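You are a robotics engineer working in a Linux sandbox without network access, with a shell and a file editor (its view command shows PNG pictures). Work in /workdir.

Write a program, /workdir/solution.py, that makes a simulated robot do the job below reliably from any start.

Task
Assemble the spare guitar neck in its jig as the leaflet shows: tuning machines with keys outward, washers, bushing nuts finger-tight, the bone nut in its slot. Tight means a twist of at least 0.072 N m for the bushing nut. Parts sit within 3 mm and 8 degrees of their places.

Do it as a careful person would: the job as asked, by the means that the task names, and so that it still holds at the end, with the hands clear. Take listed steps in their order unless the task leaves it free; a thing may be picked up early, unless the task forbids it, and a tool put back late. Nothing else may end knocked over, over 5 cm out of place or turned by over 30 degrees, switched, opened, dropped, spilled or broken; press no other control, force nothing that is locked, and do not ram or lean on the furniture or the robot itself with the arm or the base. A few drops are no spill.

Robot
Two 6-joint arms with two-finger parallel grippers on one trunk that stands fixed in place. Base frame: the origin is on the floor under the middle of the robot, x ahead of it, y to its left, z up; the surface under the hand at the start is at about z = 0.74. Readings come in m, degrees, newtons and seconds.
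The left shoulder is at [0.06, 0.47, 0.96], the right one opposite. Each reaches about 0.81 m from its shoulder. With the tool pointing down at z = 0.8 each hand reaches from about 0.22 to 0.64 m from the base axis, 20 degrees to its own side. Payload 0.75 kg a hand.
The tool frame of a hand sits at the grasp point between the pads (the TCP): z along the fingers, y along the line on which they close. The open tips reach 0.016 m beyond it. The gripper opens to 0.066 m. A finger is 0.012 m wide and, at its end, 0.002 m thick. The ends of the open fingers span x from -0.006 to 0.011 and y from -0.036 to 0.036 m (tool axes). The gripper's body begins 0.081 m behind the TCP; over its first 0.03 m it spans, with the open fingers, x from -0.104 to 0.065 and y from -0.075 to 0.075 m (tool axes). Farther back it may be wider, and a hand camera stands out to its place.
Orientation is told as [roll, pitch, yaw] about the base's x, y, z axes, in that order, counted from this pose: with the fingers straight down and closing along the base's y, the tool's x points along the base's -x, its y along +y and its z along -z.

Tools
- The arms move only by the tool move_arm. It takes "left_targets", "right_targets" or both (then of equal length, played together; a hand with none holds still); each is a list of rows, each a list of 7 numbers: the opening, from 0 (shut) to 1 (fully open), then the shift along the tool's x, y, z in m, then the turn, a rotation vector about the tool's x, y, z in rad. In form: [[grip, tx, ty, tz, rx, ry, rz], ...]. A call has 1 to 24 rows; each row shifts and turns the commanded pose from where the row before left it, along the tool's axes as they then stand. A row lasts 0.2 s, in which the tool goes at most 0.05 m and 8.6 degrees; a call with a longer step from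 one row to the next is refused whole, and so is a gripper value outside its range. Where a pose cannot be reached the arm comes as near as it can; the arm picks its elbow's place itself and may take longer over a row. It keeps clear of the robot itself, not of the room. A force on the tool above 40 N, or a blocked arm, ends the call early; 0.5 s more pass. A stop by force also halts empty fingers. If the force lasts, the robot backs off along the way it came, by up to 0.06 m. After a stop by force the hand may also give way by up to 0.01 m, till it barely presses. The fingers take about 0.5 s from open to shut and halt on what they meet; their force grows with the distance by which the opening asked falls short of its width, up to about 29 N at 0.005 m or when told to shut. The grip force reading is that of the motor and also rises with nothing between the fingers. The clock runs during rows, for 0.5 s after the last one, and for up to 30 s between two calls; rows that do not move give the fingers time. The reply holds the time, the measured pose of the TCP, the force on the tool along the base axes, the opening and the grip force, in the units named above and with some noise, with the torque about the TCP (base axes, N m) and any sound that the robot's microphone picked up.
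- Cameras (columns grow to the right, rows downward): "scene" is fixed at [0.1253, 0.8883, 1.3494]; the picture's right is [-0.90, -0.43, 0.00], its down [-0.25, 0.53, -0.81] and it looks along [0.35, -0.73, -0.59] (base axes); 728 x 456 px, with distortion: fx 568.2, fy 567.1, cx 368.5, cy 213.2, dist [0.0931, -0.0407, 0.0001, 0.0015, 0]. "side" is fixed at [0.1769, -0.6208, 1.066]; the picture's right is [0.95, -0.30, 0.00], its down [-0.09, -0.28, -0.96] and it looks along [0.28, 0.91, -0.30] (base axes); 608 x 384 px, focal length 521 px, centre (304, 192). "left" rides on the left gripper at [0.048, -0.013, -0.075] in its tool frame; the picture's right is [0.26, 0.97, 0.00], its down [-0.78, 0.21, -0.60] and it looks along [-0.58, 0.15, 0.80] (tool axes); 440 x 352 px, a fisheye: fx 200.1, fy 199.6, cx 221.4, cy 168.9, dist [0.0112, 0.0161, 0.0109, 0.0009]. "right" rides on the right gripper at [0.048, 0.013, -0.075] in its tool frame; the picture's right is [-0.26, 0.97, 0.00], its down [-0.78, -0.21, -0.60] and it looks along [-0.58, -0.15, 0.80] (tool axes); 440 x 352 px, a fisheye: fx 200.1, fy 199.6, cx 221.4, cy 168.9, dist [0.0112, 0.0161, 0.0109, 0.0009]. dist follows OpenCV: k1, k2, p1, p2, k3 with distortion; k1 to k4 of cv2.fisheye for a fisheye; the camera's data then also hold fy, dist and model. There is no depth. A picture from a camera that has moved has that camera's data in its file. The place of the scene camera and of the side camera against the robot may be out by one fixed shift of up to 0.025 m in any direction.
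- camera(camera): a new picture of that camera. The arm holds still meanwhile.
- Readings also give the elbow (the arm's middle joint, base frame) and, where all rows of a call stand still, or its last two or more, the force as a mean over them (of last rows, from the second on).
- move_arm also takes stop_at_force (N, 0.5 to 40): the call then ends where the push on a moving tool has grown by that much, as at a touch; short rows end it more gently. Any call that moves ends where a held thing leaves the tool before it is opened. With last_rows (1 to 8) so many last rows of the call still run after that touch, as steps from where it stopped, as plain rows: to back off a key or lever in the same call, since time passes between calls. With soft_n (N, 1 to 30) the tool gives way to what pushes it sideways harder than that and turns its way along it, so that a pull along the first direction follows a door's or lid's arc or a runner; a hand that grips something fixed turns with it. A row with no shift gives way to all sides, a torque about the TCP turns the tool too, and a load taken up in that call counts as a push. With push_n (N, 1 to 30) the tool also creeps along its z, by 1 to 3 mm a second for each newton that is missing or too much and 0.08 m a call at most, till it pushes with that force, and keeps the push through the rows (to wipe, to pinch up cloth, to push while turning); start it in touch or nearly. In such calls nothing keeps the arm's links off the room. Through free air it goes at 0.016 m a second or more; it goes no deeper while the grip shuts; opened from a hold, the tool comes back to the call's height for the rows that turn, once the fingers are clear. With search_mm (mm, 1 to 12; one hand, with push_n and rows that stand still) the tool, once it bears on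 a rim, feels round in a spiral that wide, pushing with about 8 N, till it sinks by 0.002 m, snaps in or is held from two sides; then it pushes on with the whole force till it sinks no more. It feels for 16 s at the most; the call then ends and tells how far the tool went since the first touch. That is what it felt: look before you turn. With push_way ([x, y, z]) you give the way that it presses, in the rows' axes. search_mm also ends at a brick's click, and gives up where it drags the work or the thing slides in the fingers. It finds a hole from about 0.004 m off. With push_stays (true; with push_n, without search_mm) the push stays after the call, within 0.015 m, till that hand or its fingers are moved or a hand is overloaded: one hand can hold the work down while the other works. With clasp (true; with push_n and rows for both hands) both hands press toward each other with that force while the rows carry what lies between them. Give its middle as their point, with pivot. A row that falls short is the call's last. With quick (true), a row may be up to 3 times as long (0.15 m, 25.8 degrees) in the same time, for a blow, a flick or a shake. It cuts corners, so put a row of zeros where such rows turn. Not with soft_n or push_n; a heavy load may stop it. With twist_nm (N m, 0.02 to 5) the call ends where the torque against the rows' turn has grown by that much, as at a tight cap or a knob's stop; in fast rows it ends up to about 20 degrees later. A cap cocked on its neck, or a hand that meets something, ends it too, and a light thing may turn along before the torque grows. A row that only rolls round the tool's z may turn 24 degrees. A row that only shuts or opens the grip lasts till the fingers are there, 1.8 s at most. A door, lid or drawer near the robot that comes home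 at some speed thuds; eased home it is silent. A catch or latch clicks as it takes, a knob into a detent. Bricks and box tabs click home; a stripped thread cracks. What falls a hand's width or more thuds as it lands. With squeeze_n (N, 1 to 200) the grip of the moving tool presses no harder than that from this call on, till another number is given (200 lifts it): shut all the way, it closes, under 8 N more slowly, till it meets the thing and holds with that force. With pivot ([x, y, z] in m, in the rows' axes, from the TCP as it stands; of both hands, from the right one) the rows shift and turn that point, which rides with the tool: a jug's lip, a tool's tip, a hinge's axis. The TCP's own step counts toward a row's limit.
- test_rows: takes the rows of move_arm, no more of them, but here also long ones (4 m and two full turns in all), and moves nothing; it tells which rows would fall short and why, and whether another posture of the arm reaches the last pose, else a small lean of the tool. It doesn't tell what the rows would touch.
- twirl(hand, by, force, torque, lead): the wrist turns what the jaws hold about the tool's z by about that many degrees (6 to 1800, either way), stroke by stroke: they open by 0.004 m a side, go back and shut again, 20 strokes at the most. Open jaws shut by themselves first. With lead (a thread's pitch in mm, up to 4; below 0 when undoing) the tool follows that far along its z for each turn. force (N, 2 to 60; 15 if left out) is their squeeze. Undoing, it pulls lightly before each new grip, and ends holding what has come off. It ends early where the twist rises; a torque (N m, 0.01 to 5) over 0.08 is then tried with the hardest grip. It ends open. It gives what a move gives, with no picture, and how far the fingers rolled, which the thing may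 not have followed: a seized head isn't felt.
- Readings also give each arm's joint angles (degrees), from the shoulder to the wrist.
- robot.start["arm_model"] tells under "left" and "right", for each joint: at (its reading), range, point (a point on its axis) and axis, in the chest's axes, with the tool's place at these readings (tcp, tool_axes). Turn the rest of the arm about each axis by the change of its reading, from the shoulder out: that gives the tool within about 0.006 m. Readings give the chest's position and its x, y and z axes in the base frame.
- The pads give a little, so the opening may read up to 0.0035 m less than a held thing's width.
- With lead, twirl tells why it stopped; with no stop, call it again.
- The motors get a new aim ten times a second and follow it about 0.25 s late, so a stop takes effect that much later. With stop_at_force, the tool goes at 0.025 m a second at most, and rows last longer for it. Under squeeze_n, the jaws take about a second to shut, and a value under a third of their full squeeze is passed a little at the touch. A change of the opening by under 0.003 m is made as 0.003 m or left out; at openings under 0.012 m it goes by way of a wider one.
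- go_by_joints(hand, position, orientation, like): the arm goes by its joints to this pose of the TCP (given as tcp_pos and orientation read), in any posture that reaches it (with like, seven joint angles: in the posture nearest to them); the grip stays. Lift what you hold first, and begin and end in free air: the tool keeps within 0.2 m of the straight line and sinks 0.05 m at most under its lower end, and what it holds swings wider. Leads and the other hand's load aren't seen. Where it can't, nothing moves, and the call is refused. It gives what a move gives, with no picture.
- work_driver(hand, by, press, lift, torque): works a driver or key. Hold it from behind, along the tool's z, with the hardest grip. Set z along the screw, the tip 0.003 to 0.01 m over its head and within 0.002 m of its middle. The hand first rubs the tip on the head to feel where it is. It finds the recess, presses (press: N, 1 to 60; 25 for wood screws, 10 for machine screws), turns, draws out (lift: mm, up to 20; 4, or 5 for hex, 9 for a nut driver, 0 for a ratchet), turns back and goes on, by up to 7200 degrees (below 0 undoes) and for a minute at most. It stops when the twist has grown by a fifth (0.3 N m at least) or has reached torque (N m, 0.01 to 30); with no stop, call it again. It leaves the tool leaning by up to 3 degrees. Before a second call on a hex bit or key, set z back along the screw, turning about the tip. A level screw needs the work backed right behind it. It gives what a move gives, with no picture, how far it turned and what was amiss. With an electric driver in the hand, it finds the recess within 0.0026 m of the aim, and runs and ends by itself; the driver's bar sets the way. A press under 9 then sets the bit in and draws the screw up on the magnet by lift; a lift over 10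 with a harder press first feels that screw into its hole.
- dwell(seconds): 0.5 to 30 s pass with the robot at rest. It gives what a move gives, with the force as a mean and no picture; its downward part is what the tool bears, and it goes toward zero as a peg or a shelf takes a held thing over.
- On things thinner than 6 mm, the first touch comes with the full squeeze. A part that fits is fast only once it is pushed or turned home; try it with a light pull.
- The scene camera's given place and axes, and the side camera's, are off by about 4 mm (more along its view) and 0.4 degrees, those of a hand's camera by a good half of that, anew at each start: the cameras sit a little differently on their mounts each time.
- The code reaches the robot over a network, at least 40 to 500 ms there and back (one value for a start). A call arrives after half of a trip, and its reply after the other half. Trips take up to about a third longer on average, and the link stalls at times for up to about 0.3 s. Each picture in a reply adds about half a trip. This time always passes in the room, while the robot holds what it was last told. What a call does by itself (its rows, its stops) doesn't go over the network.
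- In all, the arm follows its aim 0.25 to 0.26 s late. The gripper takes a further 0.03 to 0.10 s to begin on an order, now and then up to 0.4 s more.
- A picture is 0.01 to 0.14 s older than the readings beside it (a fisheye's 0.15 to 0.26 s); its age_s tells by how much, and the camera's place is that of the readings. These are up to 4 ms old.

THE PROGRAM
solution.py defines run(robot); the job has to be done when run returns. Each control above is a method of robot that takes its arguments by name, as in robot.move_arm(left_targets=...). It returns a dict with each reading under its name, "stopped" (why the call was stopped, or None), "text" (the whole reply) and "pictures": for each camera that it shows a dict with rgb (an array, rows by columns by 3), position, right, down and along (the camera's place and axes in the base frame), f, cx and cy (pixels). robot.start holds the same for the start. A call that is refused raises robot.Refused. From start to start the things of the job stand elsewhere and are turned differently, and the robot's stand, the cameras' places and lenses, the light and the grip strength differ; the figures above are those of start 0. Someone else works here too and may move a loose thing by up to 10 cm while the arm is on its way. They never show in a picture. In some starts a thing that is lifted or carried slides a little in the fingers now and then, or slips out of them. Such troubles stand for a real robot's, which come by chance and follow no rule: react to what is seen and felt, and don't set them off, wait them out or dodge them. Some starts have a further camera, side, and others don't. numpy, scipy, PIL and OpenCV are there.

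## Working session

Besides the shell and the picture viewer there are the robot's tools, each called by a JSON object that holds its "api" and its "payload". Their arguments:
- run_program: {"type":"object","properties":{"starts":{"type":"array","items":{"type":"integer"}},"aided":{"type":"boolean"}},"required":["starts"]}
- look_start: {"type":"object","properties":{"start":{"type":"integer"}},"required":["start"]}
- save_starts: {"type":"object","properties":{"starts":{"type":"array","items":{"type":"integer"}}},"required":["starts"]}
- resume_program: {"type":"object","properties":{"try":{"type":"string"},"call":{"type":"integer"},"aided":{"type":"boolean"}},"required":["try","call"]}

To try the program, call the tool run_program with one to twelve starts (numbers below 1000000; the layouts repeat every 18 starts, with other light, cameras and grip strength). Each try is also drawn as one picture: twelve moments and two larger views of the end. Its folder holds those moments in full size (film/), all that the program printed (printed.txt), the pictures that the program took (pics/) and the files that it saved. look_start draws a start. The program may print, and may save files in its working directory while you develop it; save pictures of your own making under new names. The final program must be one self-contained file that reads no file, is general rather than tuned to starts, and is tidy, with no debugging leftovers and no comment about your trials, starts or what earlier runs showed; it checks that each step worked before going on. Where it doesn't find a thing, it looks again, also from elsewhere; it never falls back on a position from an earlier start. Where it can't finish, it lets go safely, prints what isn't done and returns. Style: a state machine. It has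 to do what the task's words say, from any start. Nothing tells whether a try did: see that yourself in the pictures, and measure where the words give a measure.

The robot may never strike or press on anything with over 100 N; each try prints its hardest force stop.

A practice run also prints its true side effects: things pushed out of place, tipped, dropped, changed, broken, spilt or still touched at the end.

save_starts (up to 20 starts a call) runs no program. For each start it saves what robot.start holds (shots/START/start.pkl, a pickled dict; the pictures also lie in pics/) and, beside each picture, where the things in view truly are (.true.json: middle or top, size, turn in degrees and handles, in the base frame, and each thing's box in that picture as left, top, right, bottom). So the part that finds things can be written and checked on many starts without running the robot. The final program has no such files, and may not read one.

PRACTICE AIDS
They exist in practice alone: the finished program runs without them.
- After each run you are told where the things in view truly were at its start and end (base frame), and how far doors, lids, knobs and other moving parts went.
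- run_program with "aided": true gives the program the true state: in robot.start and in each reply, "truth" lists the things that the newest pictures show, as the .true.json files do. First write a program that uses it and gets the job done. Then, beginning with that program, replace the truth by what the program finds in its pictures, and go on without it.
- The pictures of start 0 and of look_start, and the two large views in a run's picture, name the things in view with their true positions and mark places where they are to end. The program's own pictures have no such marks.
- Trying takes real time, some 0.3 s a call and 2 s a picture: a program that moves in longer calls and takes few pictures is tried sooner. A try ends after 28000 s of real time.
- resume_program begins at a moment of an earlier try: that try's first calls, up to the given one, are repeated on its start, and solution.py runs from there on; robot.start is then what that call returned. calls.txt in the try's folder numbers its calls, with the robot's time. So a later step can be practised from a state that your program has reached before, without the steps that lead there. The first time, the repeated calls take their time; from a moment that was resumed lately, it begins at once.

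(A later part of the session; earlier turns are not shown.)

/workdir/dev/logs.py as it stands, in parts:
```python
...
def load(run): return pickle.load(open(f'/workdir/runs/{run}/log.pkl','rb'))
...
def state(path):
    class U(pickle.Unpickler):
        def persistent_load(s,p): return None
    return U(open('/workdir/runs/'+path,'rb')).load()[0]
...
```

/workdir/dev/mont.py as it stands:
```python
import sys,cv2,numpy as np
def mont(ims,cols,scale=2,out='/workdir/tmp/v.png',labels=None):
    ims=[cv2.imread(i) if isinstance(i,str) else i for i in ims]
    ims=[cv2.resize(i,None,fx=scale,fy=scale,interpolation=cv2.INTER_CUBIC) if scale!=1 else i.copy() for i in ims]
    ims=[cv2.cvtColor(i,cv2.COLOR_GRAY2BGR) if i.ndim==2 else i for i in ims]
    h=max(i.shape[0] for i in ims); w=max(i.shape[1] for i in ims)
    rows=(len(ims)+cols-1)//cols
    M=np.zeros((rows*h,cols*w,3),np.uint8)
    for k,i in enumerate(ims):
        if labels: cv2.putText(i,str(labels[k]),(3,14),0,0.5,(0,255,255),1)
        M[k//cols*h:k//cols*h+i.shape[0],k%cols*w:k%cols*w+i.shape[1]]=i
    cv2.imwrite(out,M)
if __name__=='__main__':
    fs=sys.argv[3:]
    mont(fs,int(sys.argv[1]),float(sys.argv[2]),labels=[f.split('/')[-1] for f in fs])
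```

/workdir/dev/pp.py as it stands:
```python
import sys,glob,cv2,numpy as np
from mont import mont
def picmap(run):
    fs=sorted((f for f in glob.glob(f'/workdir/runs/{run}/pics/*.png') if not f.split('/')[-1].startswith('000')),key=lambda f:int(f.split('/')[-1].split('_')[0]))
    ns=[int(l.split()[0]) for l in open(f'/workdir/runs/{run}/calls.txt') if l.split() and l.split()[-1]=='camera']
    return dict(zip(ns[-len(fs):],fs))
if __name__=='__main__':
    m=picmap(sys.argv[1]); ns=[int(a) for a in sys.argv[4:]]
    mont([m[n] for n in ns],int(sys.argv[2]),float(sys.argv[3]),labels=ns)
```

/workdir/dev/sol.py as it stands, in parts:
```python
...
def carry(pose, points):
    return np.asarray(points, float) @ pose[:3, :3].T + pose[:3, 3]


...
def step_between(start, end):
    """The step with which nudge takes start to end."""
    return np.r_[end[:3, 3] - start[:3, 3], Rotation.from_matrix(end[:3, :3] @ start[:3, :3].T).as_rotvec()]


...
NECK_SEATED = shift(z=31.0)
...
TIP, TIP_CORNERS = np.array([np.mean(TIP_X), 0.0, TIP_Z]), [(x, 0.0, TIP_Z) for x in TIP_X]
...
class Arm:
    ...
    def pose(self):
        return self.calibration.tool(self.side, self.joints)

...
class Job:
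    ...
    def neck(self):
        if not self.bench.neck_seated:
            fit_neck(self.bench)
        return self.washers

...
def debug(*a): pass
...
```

View /workdir/tmp/v.png

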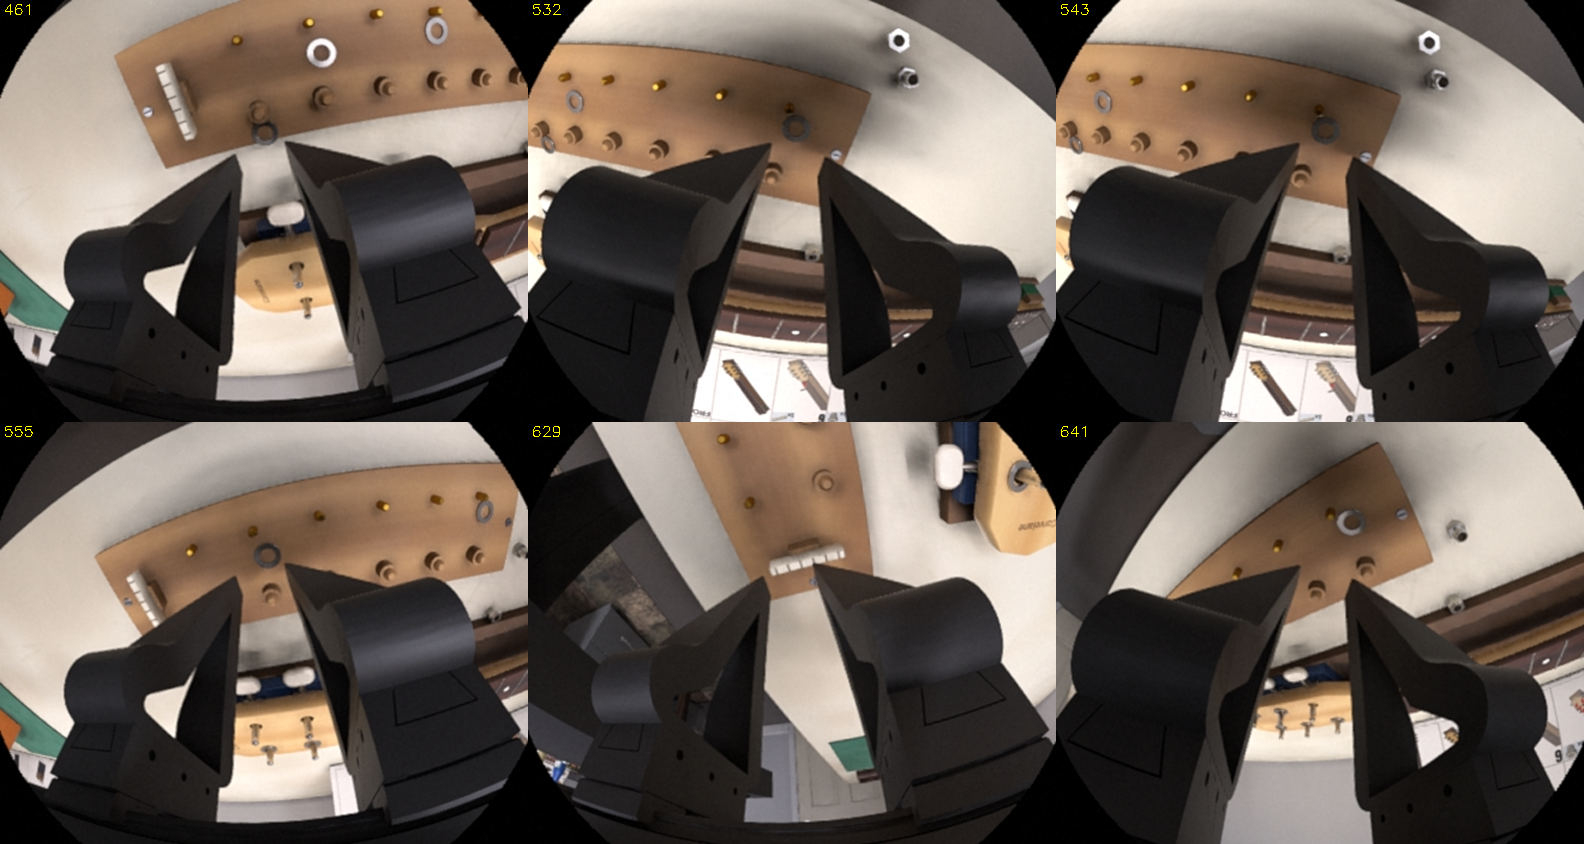

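```bash
cd /workdir && cat > tmp/a.py <<'E'
from logs import *
for run in ('051_start0','051_start11'):
    log=load(run); by={e['n']:e for e in log if 'n' in e}
    first=True
    for l in open(f'runs/{run}/debug.txt'):
        if ' neck [' in l:
            n=int(l.split()[0]); t=[t for t in by[n]['reply'].get('truth',[]) if t['name']=='guitar neck']
            if first: print(t); first=False
            mv=[by[k] for k in range(n-4,n) if by[k].get('side')=='left' and by[k]['kind']!='camera']
            print(l.strip()[:62].ljust(62),'| true',np.array(t[0]['centre'])*1000-[517.1,215,740] if t else None,t[0]['yaw'] if t else '', np.array(t[0]['size'])*1000 if t else '', 'hand',mv[-1]['pose'][:3,3] if mv else '', mv[-1]['reply']['left_ft_force'] if mv else '')
    del log,by
E
dev/py tmp/a.py
```

```text
[{'name': 'guitar neck', 'centre': [0.633, 0.215, 0.775], 'size': [0.661, 0.078, 0.025], 'yaw': -90.0, 'tilt': 0, 'foot_top_z': [0.762, 0.787]}]
339 neck [115.8  -0.4  -9.1] [ 0.1  0.1 -0.2] [ 92 100  61  88 | true [115.9   0.   35. ] -90.0 [661.  78.  25.] hand [115.58 266.71  89.1 ] [2.4, -0.8, 2.4]
349 neck [112.5   0.4  -7.5] [0.2 1.9 0.1] [ 97 101  69  93]   | true [111.9   1.   38. ] -90.0 [661.  78.  25.] hand [112.23 267.12  44.1 ] [2.2, -0.7, -10.0]
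352 neck [114.6   1.6  34.6] [ 0.5  0.6 -0.2] [ 90 102  78 106 | true [114.9   2.   81. ] -90.0 [661.  78.  25.] hand [115.18 267.97  87.04] [2.1, -0.2, -10.0]
355 neck [-0.7  0.8 40.7] [ 1.6 -0.   0. ] [83 98 46 47]       | true [-1.1  2.  90. ] -90.0 [661.  78.  25.] hand [ -0.64 267.59  98.9 ] [12.8, -3.1, -9.0]
358 neck [-3.3 -0.6 32.9] [ 1.6  0.5 -0.1] [82 97 52 56]       | true [-3.1  1.  83. ] -90.0 [661.  78.  25.] hand [ -2.56 266.33  91.08] [-7.6, 3.0, -3.0]
361 neck [-1.8  0.2 40.8] [ 1.6 -0.8 -0.2] [83 98 47 50]       | true [-2.1  2.  91. ] -90.0 [661.  78.  25.] hand [ -1.39 267.28  99.3 ] [3.2, -2.0, -10.6]
364 neck [-2.3  0.  32.9] [ 1.7  0.5 -0. ] [ 79 100  54  56]   | true [-2.1  1.  83. ] -90.0 [661.  78.  25.] hand [ -1.91 267.4   91.66] [-11.2, 2.0, -2.7]
367 neck [-1.1  0.4 43.3] [ 1.5  0.  -0.1] [82 97 51 56]       | true [-1.1  2.  93. ] -90.0 [661.  78.  25.] hand [ -0.65 267.98 101.17] [5.0, -1.0, -10.6]
370 neck [-0.7 -0.3 36.5] [1.4 0.2 0. ] [83 98 50 52]          | true [-1.1  1.  85. ] -90.0 [661.  78.  25.] hand [ -0.44 267.45  93.81] [2.1, 0.9, -2.1]
373 neck [-0.6 -0.7 21.2] [ 1.8  0.2 -0.1] [56 96 55 56]       | true [-1.1  1.  70. ] -90.0 [661.  78.  25.] hand [ -0.37 267.38  78.95] [1.7, 0.4, -1.9]
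376 neck [-0.5 -0.5  9.9] [1.  0.1 0.2] [81 91 51 56]          | true [-2.1  2.  57. ] -90.0 [661.  78.  25.] hand [ -1.26 267.84  65.41] [0.5, -0.9, -1.8]
379 neck [ 0.7 -0.8  7. ] [-0.2  0.1 -0.1] [59 72 52 57]       | true [-0.1  2.  49. ] -90.0 [661.  78.  25.] hand [  0.97 268.19  57.27] [-5.8, 2.3, -3.1]
382 neck [ 1.5 -0.8 10. ] [-0.1 -0.   0. ] [55 67 53 55]       | true [ 0.9  2.  53. ] -90.0 [661.  78.  25.] hand [  1.16 267.93  60.58] [1.7, -0.8, -9.7]
385 neck [ 0.7 -0.7  7.3] [-0.2 -0.2 -0.1] [ 85 101  52  55]   | true [ 0.9  2.  49. ] -90.0 [661.  78.  25.] hand [  1.37 268.38  57.61] [-4.1, -0.2, -3.2]
388 neck [ 0.2 -0.8  7. ] [-0.2  0.1 -0. ] [ 85 103  51  55]   | true [-0.1  2.  49. ] -90.0 [661.  78.  25.] hand [  0.65 268.41  57.41] [-5.6, 3.1, -2.4]
391 neck [-0.8 -0.8  7.9] [-0.4  0.3 -0.1] [ 90 105  50  55]   | true [-1.1  2.  49. ] -90.0 [661.  78.  25.] hand [ -0.23 268.28  57.5 ] [-8.1, 1.4, -3.2]
394 neck [-0.7 -1.   8.1] [-0.4  0.3 -0.2] [ 93 106  51  54]   | true [-0.1  2.  49. ] -90.0 [661.  78.  25.] hand [  0.39 268.14  57.65] [-11.4, 2.7, -2.7]
397 neck [-0.2 -1.   6.7] [-0.2 -0.  -0.3] [ 97 109  48  55]   | true [-0.1  2.  48. ] -90.0 [661.  78.  25.] hand [  1.21 267.79  56.9 ] [-2.6, 1.2, -4.4]
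400 neck [ 0.4 -0.7  7.3] [-0.2  0.3  0.1] [104 113  53  56]   | true [-0.1  2.  48. ] -90.0 [661.  78.  25.] hand [ -0.09 267.64  57.73] [-6.3, 1.0, -3.1]
403 neck [-0.  -0.7  8.1] [-0.4  0.1 -0.2] [104 114  52  55]   | true [-0.1  2.  48. ] -90.0 [661.  78.  25.] hand [  1.25 267.47  57.99] [-1.2, 0.8, -3.9]
406 neck [ 1.5 -1.   6.9] [ 0.   0.1 -0. ] [106 113  49  53]   | true [ 0.9  2.  49. ] -90.0 [661.  78.  25.] hand [  1.58 266.76  58.71] [-5.2, 2.7, -3.3]
412 neck [ 0.8 -2.8  2. ] [ 1.  -0.1 -0.2] [47 82 50 54]       | true [ 0.9  0.  43. ] -90.0 [661.  78.  25.] hand [  6.29 262.9  105.94] [-0.4, 0.4, -4.9]
420 neck [-1.1 -0.   0.2] [ 0.4  0.  -0.5] [59 81 41 52]       | true [ 0.9  0.  43. ] -90.0 [661.  78.  25.] hand [  4.24 261.4  105.17] [10.3, -4.1, -2.2]
430 neck [-0.1 -1.7  3. ] [0.5 0.2 0.1] [55 81 50 55]          | true [-0.1  0.  48. ] -90.0 [661.  78.  25.] hand [  0.27 264.82  57.18] [2.8, -0.2, -10.5]
433 neck [-1.  -1.3  2.7] [ 1.2  0.1 -0.2] [72 81 54 55]       | true [ 0.9  0.  50. ] -90.0 [661.  78.  25.] hand [  0.99 265.44  59.64] [-0.7, 0.5, -9.6]
436 neck [ 0.7 -0.1  6.2] [ 0.5 -0.  -0.3] [ 90 106  51  53]   | true [ 1.9  2.  51. ] -90.0 [661.  78.  25.] hand [  2.07 266.53  60.91] [-3.6, 1.0, -8.7]
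439 neck [-1.7  0.   7.3] [-0.2  0.2 -0.1] [ 89 106  50  55]   | true [-1.1  2.  49. ] -90.0 [661.  78.  25.] hand [ -1.43 266.89  58.99] [7.7, -2.5, -10.2]
442 neck [-1.9 -0.5  7.1] [ 0.5 -0.5 -0.6] [ 99 106  52  55]   | true [-0.1  1.  52. ] -91.0 [661.  78.  25.] hand [  0.69 265.8   61.91] [1.0, -2.2, -8.1]
445 neck [-0.5 -1.   6. ] [-0.3 -0.1 -0.3] [ 92 110  51  56]   | true [-0.1  1.  47. ] -90.0 [661.  78.  25.] hand [  0.89 265.42  57.13] [-0.3, -0.2, -2.4]
448 neck [-0.7 -0.3  6.2] [-0.4 -0.  -0.3] [102 113  51  55]   | true [-0.1  2.  47. ] -90.0 [661.  78.  25.] hand [  0.58 265.83  57.15] [-1.2, 1.0, -3.2]
451 neck [-0.  -0.6  5.5] [-0.2  0.2 -0.1] [101 112  51  56]   | true [-0.1  1.  47. ] -90.0 [661.  78.  25.] hand [  0.45 265.36  57.49] [-7.8, 2.4, -4.1]
454 neck [ 0.2 -0.4  6.2] [-0.3  0.3  0.1] [105 114  51  56]   | true [-0.1  2.  47. ] -90.0 [661.  78.  25.] hand [ -0.34 265.58  57.78] [-7.5, 4.2, -3.3]
457 neck [ 0.3 -0.4  5.9] [-0.2  0.1 -0.2] [105 118  49  55]   | true [ 0.9  1.  47. ] -90.0 [661.  78.  25.] hand [  1.02 265.39  58.18] [-4.3, 2.1, -2.9]
463 neck [ 0.7 -1.8  1.2] [ 0.6 -0.2 -0.1] [52 74 53 55]       | true [ 0.9  0.  43. ] -90.0 [661.  78.  25.] hand [  3.3  262.58 101.39] [-0.2, 0.2, -4.7]
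472 neck [-0.8  0.6 -0.2] [ 0.2 -0.1 -0.4] [59 74 51 55]       | true [ 0.9  0.  43. ] -90.0 [661.  78.  25.] hand [  3.03 263.63 100.93] [11.5, -4.3, -2.5]
482 neck [-0.4 -1.6  0.8] [ 1.1  0.  -0.1] [ 89 101  50  55]   | true [-0.1 -1.  49. ] -90.0 [661.  78.  25.] hand [  0.39 266.31  56.15] [4.5, -1.3, -9.3]
488 neck [-0.3 -1.7 -0.7] [ 0.3  0.  -0. ] [57 68 50 55]       | true [-0.1  0.  43. ] -90.0 [661.  78.  25.] hand [ -0.04 266.53  97.86] [-1.2, 1.1, -5.4]
[{'name': 'guitar neck', 'centre': [0.633, 0.215, 0.775], 'size': [0.661, 0.078, 0.025], 'yaw': -90.0, 'tilt': 0, 'foot_top_z': [0.762, 0.787]}]
301 neck [115.7  -0.3  -9. ] [ 0.   0.1 -0.1] [ 97 101  64  86 | true [115.9   0.   35. ] -90.0 [661.  78.  25.] hand [116.65 265.25  86.51] [-11.4, 1.9, 1.8]
311 neck [114.3  -0.3  -0.8] [ 0.   0.4 -0.4] [91 98 65 88]    | true [115.9   1.   43. ] -90.0 [661.  78.  25.] hand [116.34 266.45  49.56] [14.9, -4.2, -9.9]
314 neck [116.3   2.1  38.3] [ 0.5 -0.1 -0.1] [ 89  99  80 105 | true [115.9   3.   84. ] -90.0 [661.  78.  25.] hand [116.72 268.24  90.36] [15.5, -4.6, -10.1]
317 neck [-2.4  0.4 41.2] [ 1.3 -0.1 -0.1] [ 88 103  47  49]   | true [-2.1  1.  90. ] -90.0 [661.  78.  25.] hand [ -1.7  266.78  97.63] [12.8, -4.1, -9.0]
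320 neck [-3.2  0.1 32.5] [ 1.6  0.3 -0.2] [71 96 52 54]       | true [-2.1  1.  82. ] -90.0 [661.  78.  25.] hand [ -2.18 266.62  89.97] [-9.9, 4.2, -3.4]
323 neck [-2.8  1.  41.2] [ 1.4 -0.1 -0.2] [82 99 46 47]       | true [-2.1  2.  91. ] -90.0 [661.  78.  25.] hand [ -2.   267.5   98.26] [-0.3, -0.9, -11.7]
326 neck [ 0.9  1.9 32.1] [2.  0.  0.3] [84 96 53 54]          | true [-0.1  3.  83. ] -90.0 [661.  78.  25.] hand [ -0.28 268.56  91.74] [-6.6, 2.9, -1.9]
329 neck [-2.5 -0.7 44. ] [ 1.5 -0.3 -0.3] [84 99 45 47]       | true [-1.1  0.  94. ] -90.0 [661.  78.  25.] hand [ -0.86 266.47 101.55] [3.7, -1.2, -10.3]
332 neck [ 1.  -0.6 35.3] [ 1.6 -0.1  0. ] [82 97 50 51]       | true [ 0.9  1.  85. ] -90.0 [661.  78.  25.] hand [  0.75 266.46  93.34] [-6.1, 1.9, -2.2]
335 neck [-1.1  0.2 20.7] [0.9 0.3 0.1] [84 97 53 54]          | true [-2.1  2.  67. ] -90.0 [661.  78.  25.] hand [ -1.32 267.68  75.5 ] [1.4, -1.1, -1.6]
338 neck [-1.2 -0.1 14.6] [ 0.1  0.  -0.1] [82 96 52 53]       | true [-1.1  2.  58. ] -90.0 [661.  78.  25.] hand [ -0.73 267.89  65.88] [-8.8, 3.2, -3.2]
341 neck [-1.2 -0.3  7.5] [-0.7  0.2  0. ] [60 72 48 53]       | true [-1.1  2.  47. ] -90.0 [661.  78.  25.] hand [ -0.92 268.19  54.82] [4.6, -1.3, -2.1]
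344 neck [-0.6 -0.2  7.7] [-0.5  0.1 -0.1] [57 74 49 53]       | true [-0.1  2.  48. ] -90.0 [661.  78.  25.] hand [ -0.05 267.97  55.85] [-1.9, 0.1, -4.3]
347 neck [-1.1 -0.7  7.3] [-0.2  0.5  0.1] [67 82 47 51]       | true [-1.1  2.  48. ] -90.0 [661.  78.  25.] hand [ -0.61 267.32  56.17] [-9.4, 2.1, -2.9]
350 neck [-0.4 -0.4  8.3] [-0.7  0.1 -0.2] [ 90 109  49  52]   | true [-0.1  2.  48. ] -90.0 [661.  78.  25.] hand [  0.76 267.48  55.99] [-1.3, 1.3, -3.5]
353 neck [-0.9 -0.3  8.6] [ 0.3 -0.  -0.1] [ 97 107  50  52]   | true [-0.1  2.  53. ] -90.0 [661.  78.  25.] hand [  0.01 267.02  60.74] [1.3, -1.4, -9.7]
356 neck [-0.5 -0.6  7.7] [-0.3 -0.1 -0.2] [101 110  48  53]   | true [-0.1  2.  49. ] -90.0 [661.  78.  25.] hand [  0.61 266.62  57.48] [0.4, -0.1, -2.7]
359 neck [ 0.3 -0.4  7.6] [-0.4 -0.2 -0.3] [106 114  51  54]   | true [ 0.9  2.  48. ] -90.0 [661.  78.  25.] hand [  1.4  266.9   57.15] [3.6, -1.0, -3.3]
362 neck [-0.6 -0.2  8.4] [-0.5  0.2  0. ] [105 111  51  53]   | true [-1.1  2.  48. ] -90.0 [661.  78.  25.] hand [ -0.61 266.97  56.96] [-5.2, 0.8, -2.5]
365 neck [-1.  -0.9  7.6] [-0.2  0.2 -0. ] [107 117  49  53]   | true [-1.1  1.  49. ] -90.0 [661.  78.  25.] hand [ -0.47 266.21  57.53] [-3.0, 0.9, -3.3]
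368 neck [-0.8 -0.4  7.8] [-0.2  0.4  0.1] [107 117  49  53]   | true [-1.1  2.  49. ] -90.0 [661.  78.  25.] hand [ -0.92 266.4   58.05] [-10.6, 3.8, -2.9]
374 neck [ 0.3 -2.4  2. ] [ 0.5 -0.2 -0.1] [54 79 51 53]       | true [-0.1  0.  43. ] -90.0 [661.  78.  25.] hand [  1.6  265.15 103.58] [-0.8, 0.6, -4.1]
383 neck [-1.1 -0.9 -0.1] [ 0.1 -0.1 -0.3] [64 78 48 53]       | true [-0.1  0.  43. ] -90.0 [661.  78.  25.] hand [  1.1  261.97 101.72] [7.9, -3.9, -2.6]
393 neck [-0.8 -1.4  2.4] [1.  0.4 0. ] [70 77 50 52]          | true [-0.1  0.  49. ] -90.0 [661.  78.  25.] hand [ -0.22 264.31  57.7 ] [0.7, 0.1, -10.1]
396 neck [ 0.1 -1.   1.6] [ 0.6  0.4 -0.1] [ 91 105  50  53]   | true [-0.1  0.  47. ] -90.0 [661.  78.  25.] hand [  0.78 263.91  55.57] [-4.2, 0.2, -3.5]
402 neck [-0.1 -1.8  0.5] [0.1 0.1 0.1] [47 92 50 54]          | true [-1.1  0.  43. ] -90.0 [661.  78.  25.] hand [ -0.85 263.18  99.16] [-0.9, 1.4, -4.6]
```

```bash
cd /workdir && dev/py dev/pp.py 051_start0 3 1.2 1407 1410 1412 1445 1453 1455; cat > tmp/a.py <<'E'
from logs import *
log=load('051_start0'); by={e['n']:e for e in log if 'n' in e}
for n in range(1410,1444):
    e=by[n]
    if e['kind']!='camera': print(n,e['kind'][:4],carry(e['pose'],TIP),np.degrees(e['joints']).round(1),e['reply']['left_gripper_width'],e['reply']['left_ft_force'],(e.get('text') or '')[:80])
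print(by[379]['pose'][:3,3],by[378]['pose'][:3,3])
E
dev/py tmp/a.py
```

```text
1411 move [ 67.8  166.2   23.39] [-34.8  60.   46.2   7.9  63.8 145. ] 0.0181 [15.7, -9.7, -3.6] 
1413 go_b [ 67.   166.32  22.64] [-34.9  60.2  45.8   8.2  64.4 140.5] 0.0181 [-6.7, 4.9, 2.7] 
1414 move [ 67.13 166.11  22.55] [-35.   60.2  45.9   8.2  64.1 140.4] 0.0181 [-4.7, 4.5, 2.2] 
1415 go_b [ 65.3  165.65  14.02] [-34.5  62.2  43.2   6.3  66.2 143.2] 0.0181 [-13.8, 7.5, 2.7] 
1416 move [ 65.67 165.93  14.  ] [-34.4  62.3  43.    6.1  66.3 143.2] 0.0181 [-13.6, 8.6, 2.4] 
1417 go_b [ 65.94 166.82   5.81] [-33.7  64.8  39.2   4.   68.9 146.4] 0.0181 [-16.1, 9.8, 2.6] 
1418 move [ 66.14 166.49   5.9 ] [-33.7  64.9  39.1   3.9  68.9 146.5] 0.0181 [-14.0, 9.0, 1.8] 
1419 go_b [ 66.75 164.05  23.42] [-35.1  60.7  44.5   8.1  65.3 140.6] 0.0181 [14.8, -10.6, -4.7] 
1420 move [ 66.8  165.47  22.65] [-35.2  60.7  44.8   8.6  65.2 140.2] 0.0181 [16.0, -9.7, -3.2] 
1421 go_b [ 66.26 166.27  14.33] [-34.5  62.2  43.2   6.5  66.1 143.1] 0.0181 [-14.0, 8.9, 2.3] 
1422 move [ 66.27 165.98  14.28] [-34.4  62.8  41.8   6.1  67.3 143.6] 0.0181 [-14.4, 9.2, 1.8] 
1423 go_b [ 68.64 168.05   9.13] [-33.6  64.9  38.5   4.3  69.4 146.3] 0.0184 [-14.4, 9.5, 1.9] 
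1424 move [ 67.97 168.07   8.02] [-33.6  65.   38.4   4.2  69.5 146.3] 0.0181 [-14.1, 9.5, 2.7] 
1425 go_b [ 66.54 162.46  24.05] [-35.3  60.7  44.6   8.4  65.1 140.2] 0.0181 [15.1, -10.1, -3.4] 
1426 move [ 66.03 163.21  23.46] [-35.4  60.6  44.9   8.5  65.  140.1] 0.0181 [15.1, -9.9, -4.3] 
1427 go_b [ 66.7  166.01  15.22] [-34.5  62.5  42.3   6.4  66.8 142.9] 0.0181 [-14.2, 10.3, 2.2] 
1428 move [ 68.29 164.94  15.21] [-34.4  63.   41.3   6.2  67.2 143.4] 0.0181 [4.7, -4.0, 0.8] 
1429 go_b [ 66.84 164.78   9.53] [-33.8  64.8  38.6   4.1  69.3 146.3] 0.0181 [-15.5, 8.5, 2.3] 
1430 move [ 67.01 164.69   9.52] [-33.8  65.   38.2   4.1  69.6 146.4] 0.0181 [-14.4, 8.8, 2.5] 
1431 go_b [ 68.31 165.53  24.33] [-34.9  60.6  44.7   8.2  65.1 140.5] 0.0181 [14.8, -10.2, -4.0] 
1432 move [ 68.01 165.76  24.14] [-35.   60.5  44.8   8.2  65.  140.4] 0.0181 [15.0, -8.7, -3.3] 
1433 go_b [ 66.66 165.61  15.23] [-34.5  62.2  43.    6.3  66.2 143.2] 0.0181 [-14.5, 9.3, 1.9] 
1434 move [ 66.9  166.16  15.22] [-34.4  62.5  42.4   6.3  66.7 143.4] 0.0181 [-14.1, 9.3, 2.2] 
1435 go_b [ 68.43 166.2   10.16] [-33.8  64.9  38.3   4.6  69.4 145.8] 0.0184 [-15.0, 10.4, 3.6] 
1436 move [ 68.6  166.61   9.35] [-33.8  65.   38.1   4.6  69.5 145.7] 0.0184 [-12.4, 9.4, 2.8] 
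1437 move [ 70.12 166.54   9.95] [-33.5  65.   38.2   4.1  69.1 146.3] 0.0 [-2.0, 1.2, 1.9] 
1438 move [ 69.92 166.64   9.65] [-33.5  64.9  38.4   4.1  69.  146.3] 0.0181 [-3.4, 0.3, 0.9] 
1439 move [ 70.08 166.75   9.14] [-33.5  65.1  38.1   4.1  69.2 146.4] 0.0181 [-2.3, 0.5, 1.6] 
1440 go_b [ 69.66 166.65   9.03] [-33.5  65.1  38.1   4.   69.3 146.4] 0.0181 [0.8, -0.3, -1.1] 
1441 move [ 69.66 166.53   9.13] [-33.5  65.1  38.1   3.9  69.2 146.3] 0.0181 [1.2, -1.7, -0.3] 
1442 move [ 70.91 165.2   82.78] [-33.5  60.2  33.6   3.6  78.3 146.9] 0.0181 [11.7, -8.0, -3.1] 
1443 move [-247.1  -340.97  173.66] [ 27.  -17.  133.9  -0.8  63.2  12.8] 0.0181 [11.9, -7.6, -2.2] 
[-52.19 -61.81 211.92] [ -9.71 345.2  100.34]
```

View /workdir/tmp/v.png

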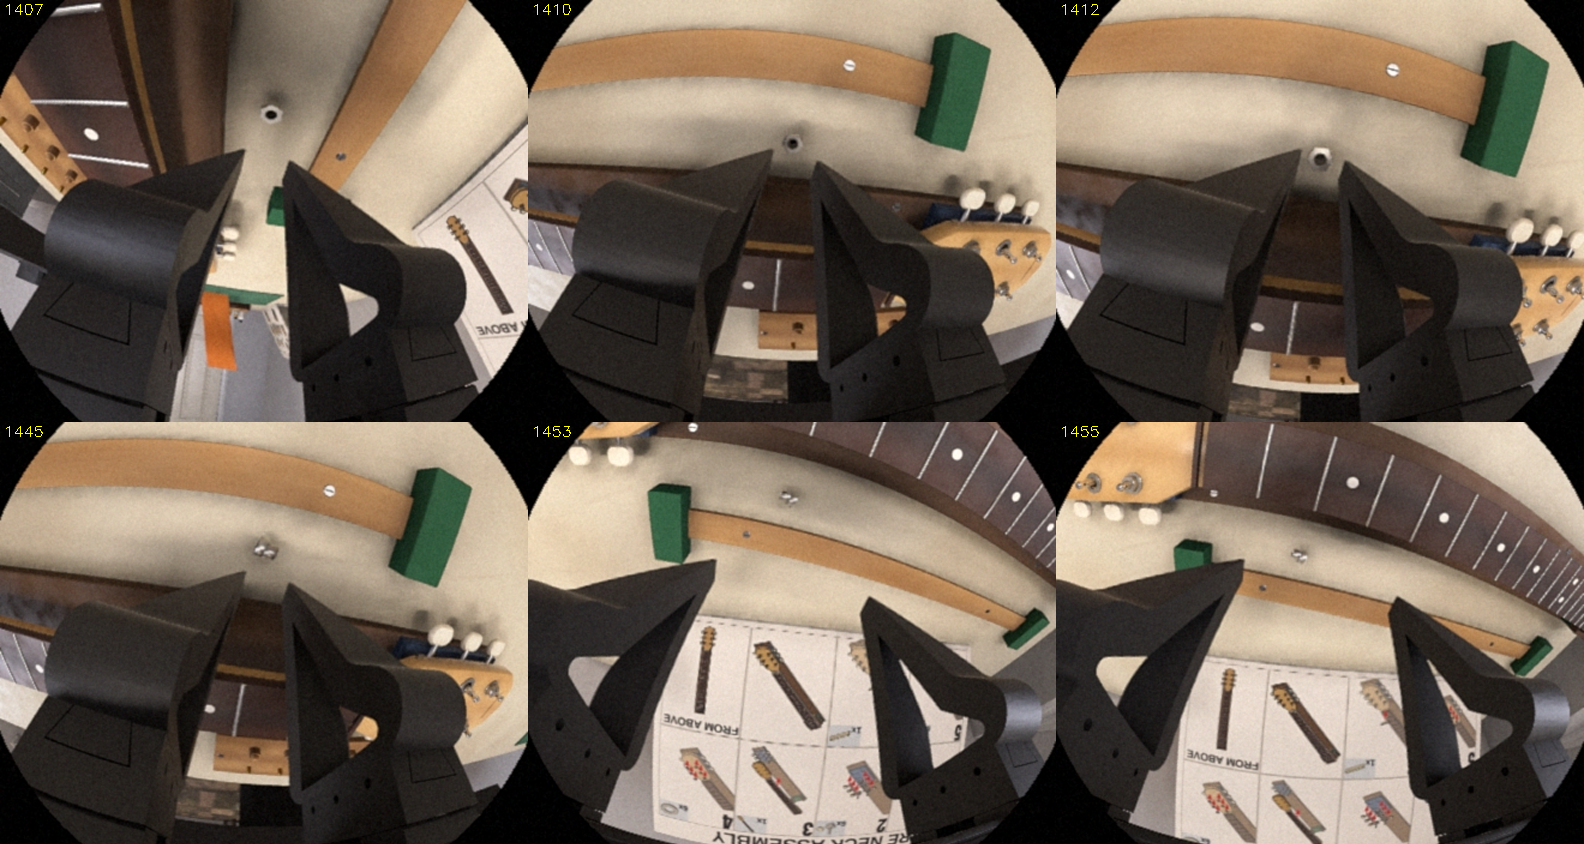

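```bash
cd /workdir && cat > tmp/a.py <<'E'
from logs import *
import glob
for run in ('051_start0','051_start11'):
    for n in sorted(int(f.split('_')[-1][:-4]) for f in glob.glob(f'runs/{run}/state_*.pkl')):
        j=state(f'{run}/state_{n}.pkl')
        if j.bench.neck_seated and j.troubles==0: print(run,n,step_between(NECK_SEATED,j.bench.neck.pose)*[1,1,1,57,57,57], j.bench.board.pose[:3,3])
E
dev/py tmp/a.py; cat build.py; cat dev/ed.py; cat exp/res.py
```

```text
051_start0 488 [-0.3  -1.73 -0.74  0.27  0.01 -0.01] [-134.44   34.86   -0.02]
051_start0 513 [-0.38 -0.62  0.37 -0.01  0.59  0.02] [-134.58   34.93   -0.02]
051_start0 537 [-0.38 -0.18  0.32  0.01  0.63  0.03] [-134.65   34.94   -0.02]
051_start0 560 [-0.69  0.24  0.48 -0.05  0.5  -0.04] [-134.73   34.86   -0.02]
051_start0 583 [-0.8   0.55  0.48 -0.06  0.43 -0.07] [-134.76   34.96   -0.02]
051_start0 611 [-0.79  0.43  0.45 -0.07  0.41 -0.07] [-134.79   34.95   -0.02]
051_start0 640 [-0.78  0.43  0.44 -0.05  0.42 -0.08] [-134.81   34.94   -0.02]
051_start0 813 [-0.68  0.5   0.43 -0.04  0.41 -0.06] [-134.85   34.91   -0.02]
051_start0 941 [-0.67  0.47  0.47 -0.06  0.4  -0.05] [-134.86   34.9    -0.03]
051_start0 1112 [-0.6   0.53  0.39 -0.01  0.4  -0.07] [-134.85   34.95   -0.03]
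051_start0 1271 [-0.66  0.51  0.44 -0.03  0.44 -0.08] [-134.83   34.98   -0.03]
051_start0 1404 [-0.68  0.22  0.44 -0.02  0.46 -0.05] [-134.82   34.92   -0.03]
051_start11 402 [-0.06 -1.82  0.47  0.05  0.12  0.14] [-134.48   35.24   -0.01]
051_start11 433 [ 0.09 -0.78  0.12  0.01  0.67  0.23] [-134.63   35.26   -0.02]
051_start11 458 [ 0.11 -0.5   0.07  0.05  0.35  0.2 ] [-134.76   35.25   -0.02]
051_start11 529 [-0.25 -0.22  0.26  0.01  0.33  0.12] [-134.69   35.2    -0.02]
051_start11 598 [-0.55  0.28  0.44 -0.08  0.28  0.09] [-134.73   35.17   -0.02]
051_start11 626 [-0.59  0.26  0.44 -0.08  0.27  0.08] [-134.76   35.15   -0.02]
import sys,glob
parts=[open(f).read() for f in sorted(glob.glob('/workdir/src/*.py'))]
out='/workdir/solution.py'
args=sys.argv[1:]
open('/workdir/dev/sol.py','w').write(''.join(parts)+'\n\ndef debug(*a): pass\ndef milestone(*a): pass\n')
if args!=['lib']:
    if args and args!=['final']: parts+=['\n\n'+open('/workdir/exp/hooks.py').read()]+['\n\n'+open(a).read() for a in args if a!='dev']
    open(out,'w').write(''.join(parts)); compile(''.join(parts),out,'exec')
def sub(f,a,b):
    f='/workdir/'+f; s=open(f).read(); assert s.count(a)==1,(f,a,s.count(a)); open(f,'w').write(s.replace(a,b))
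def between(f,a,b,new):
    f='/workdir/'+f; s=open(f).read(); i=s.index(a); j=s.index(b,i+1) if b else len(s); open(f,'w').write(s[:i]+new+s[j:])
def experiment(robot):
    job=restore(robot,open('/workdir/tmp/resume_path').read().strip()); job.run()
```

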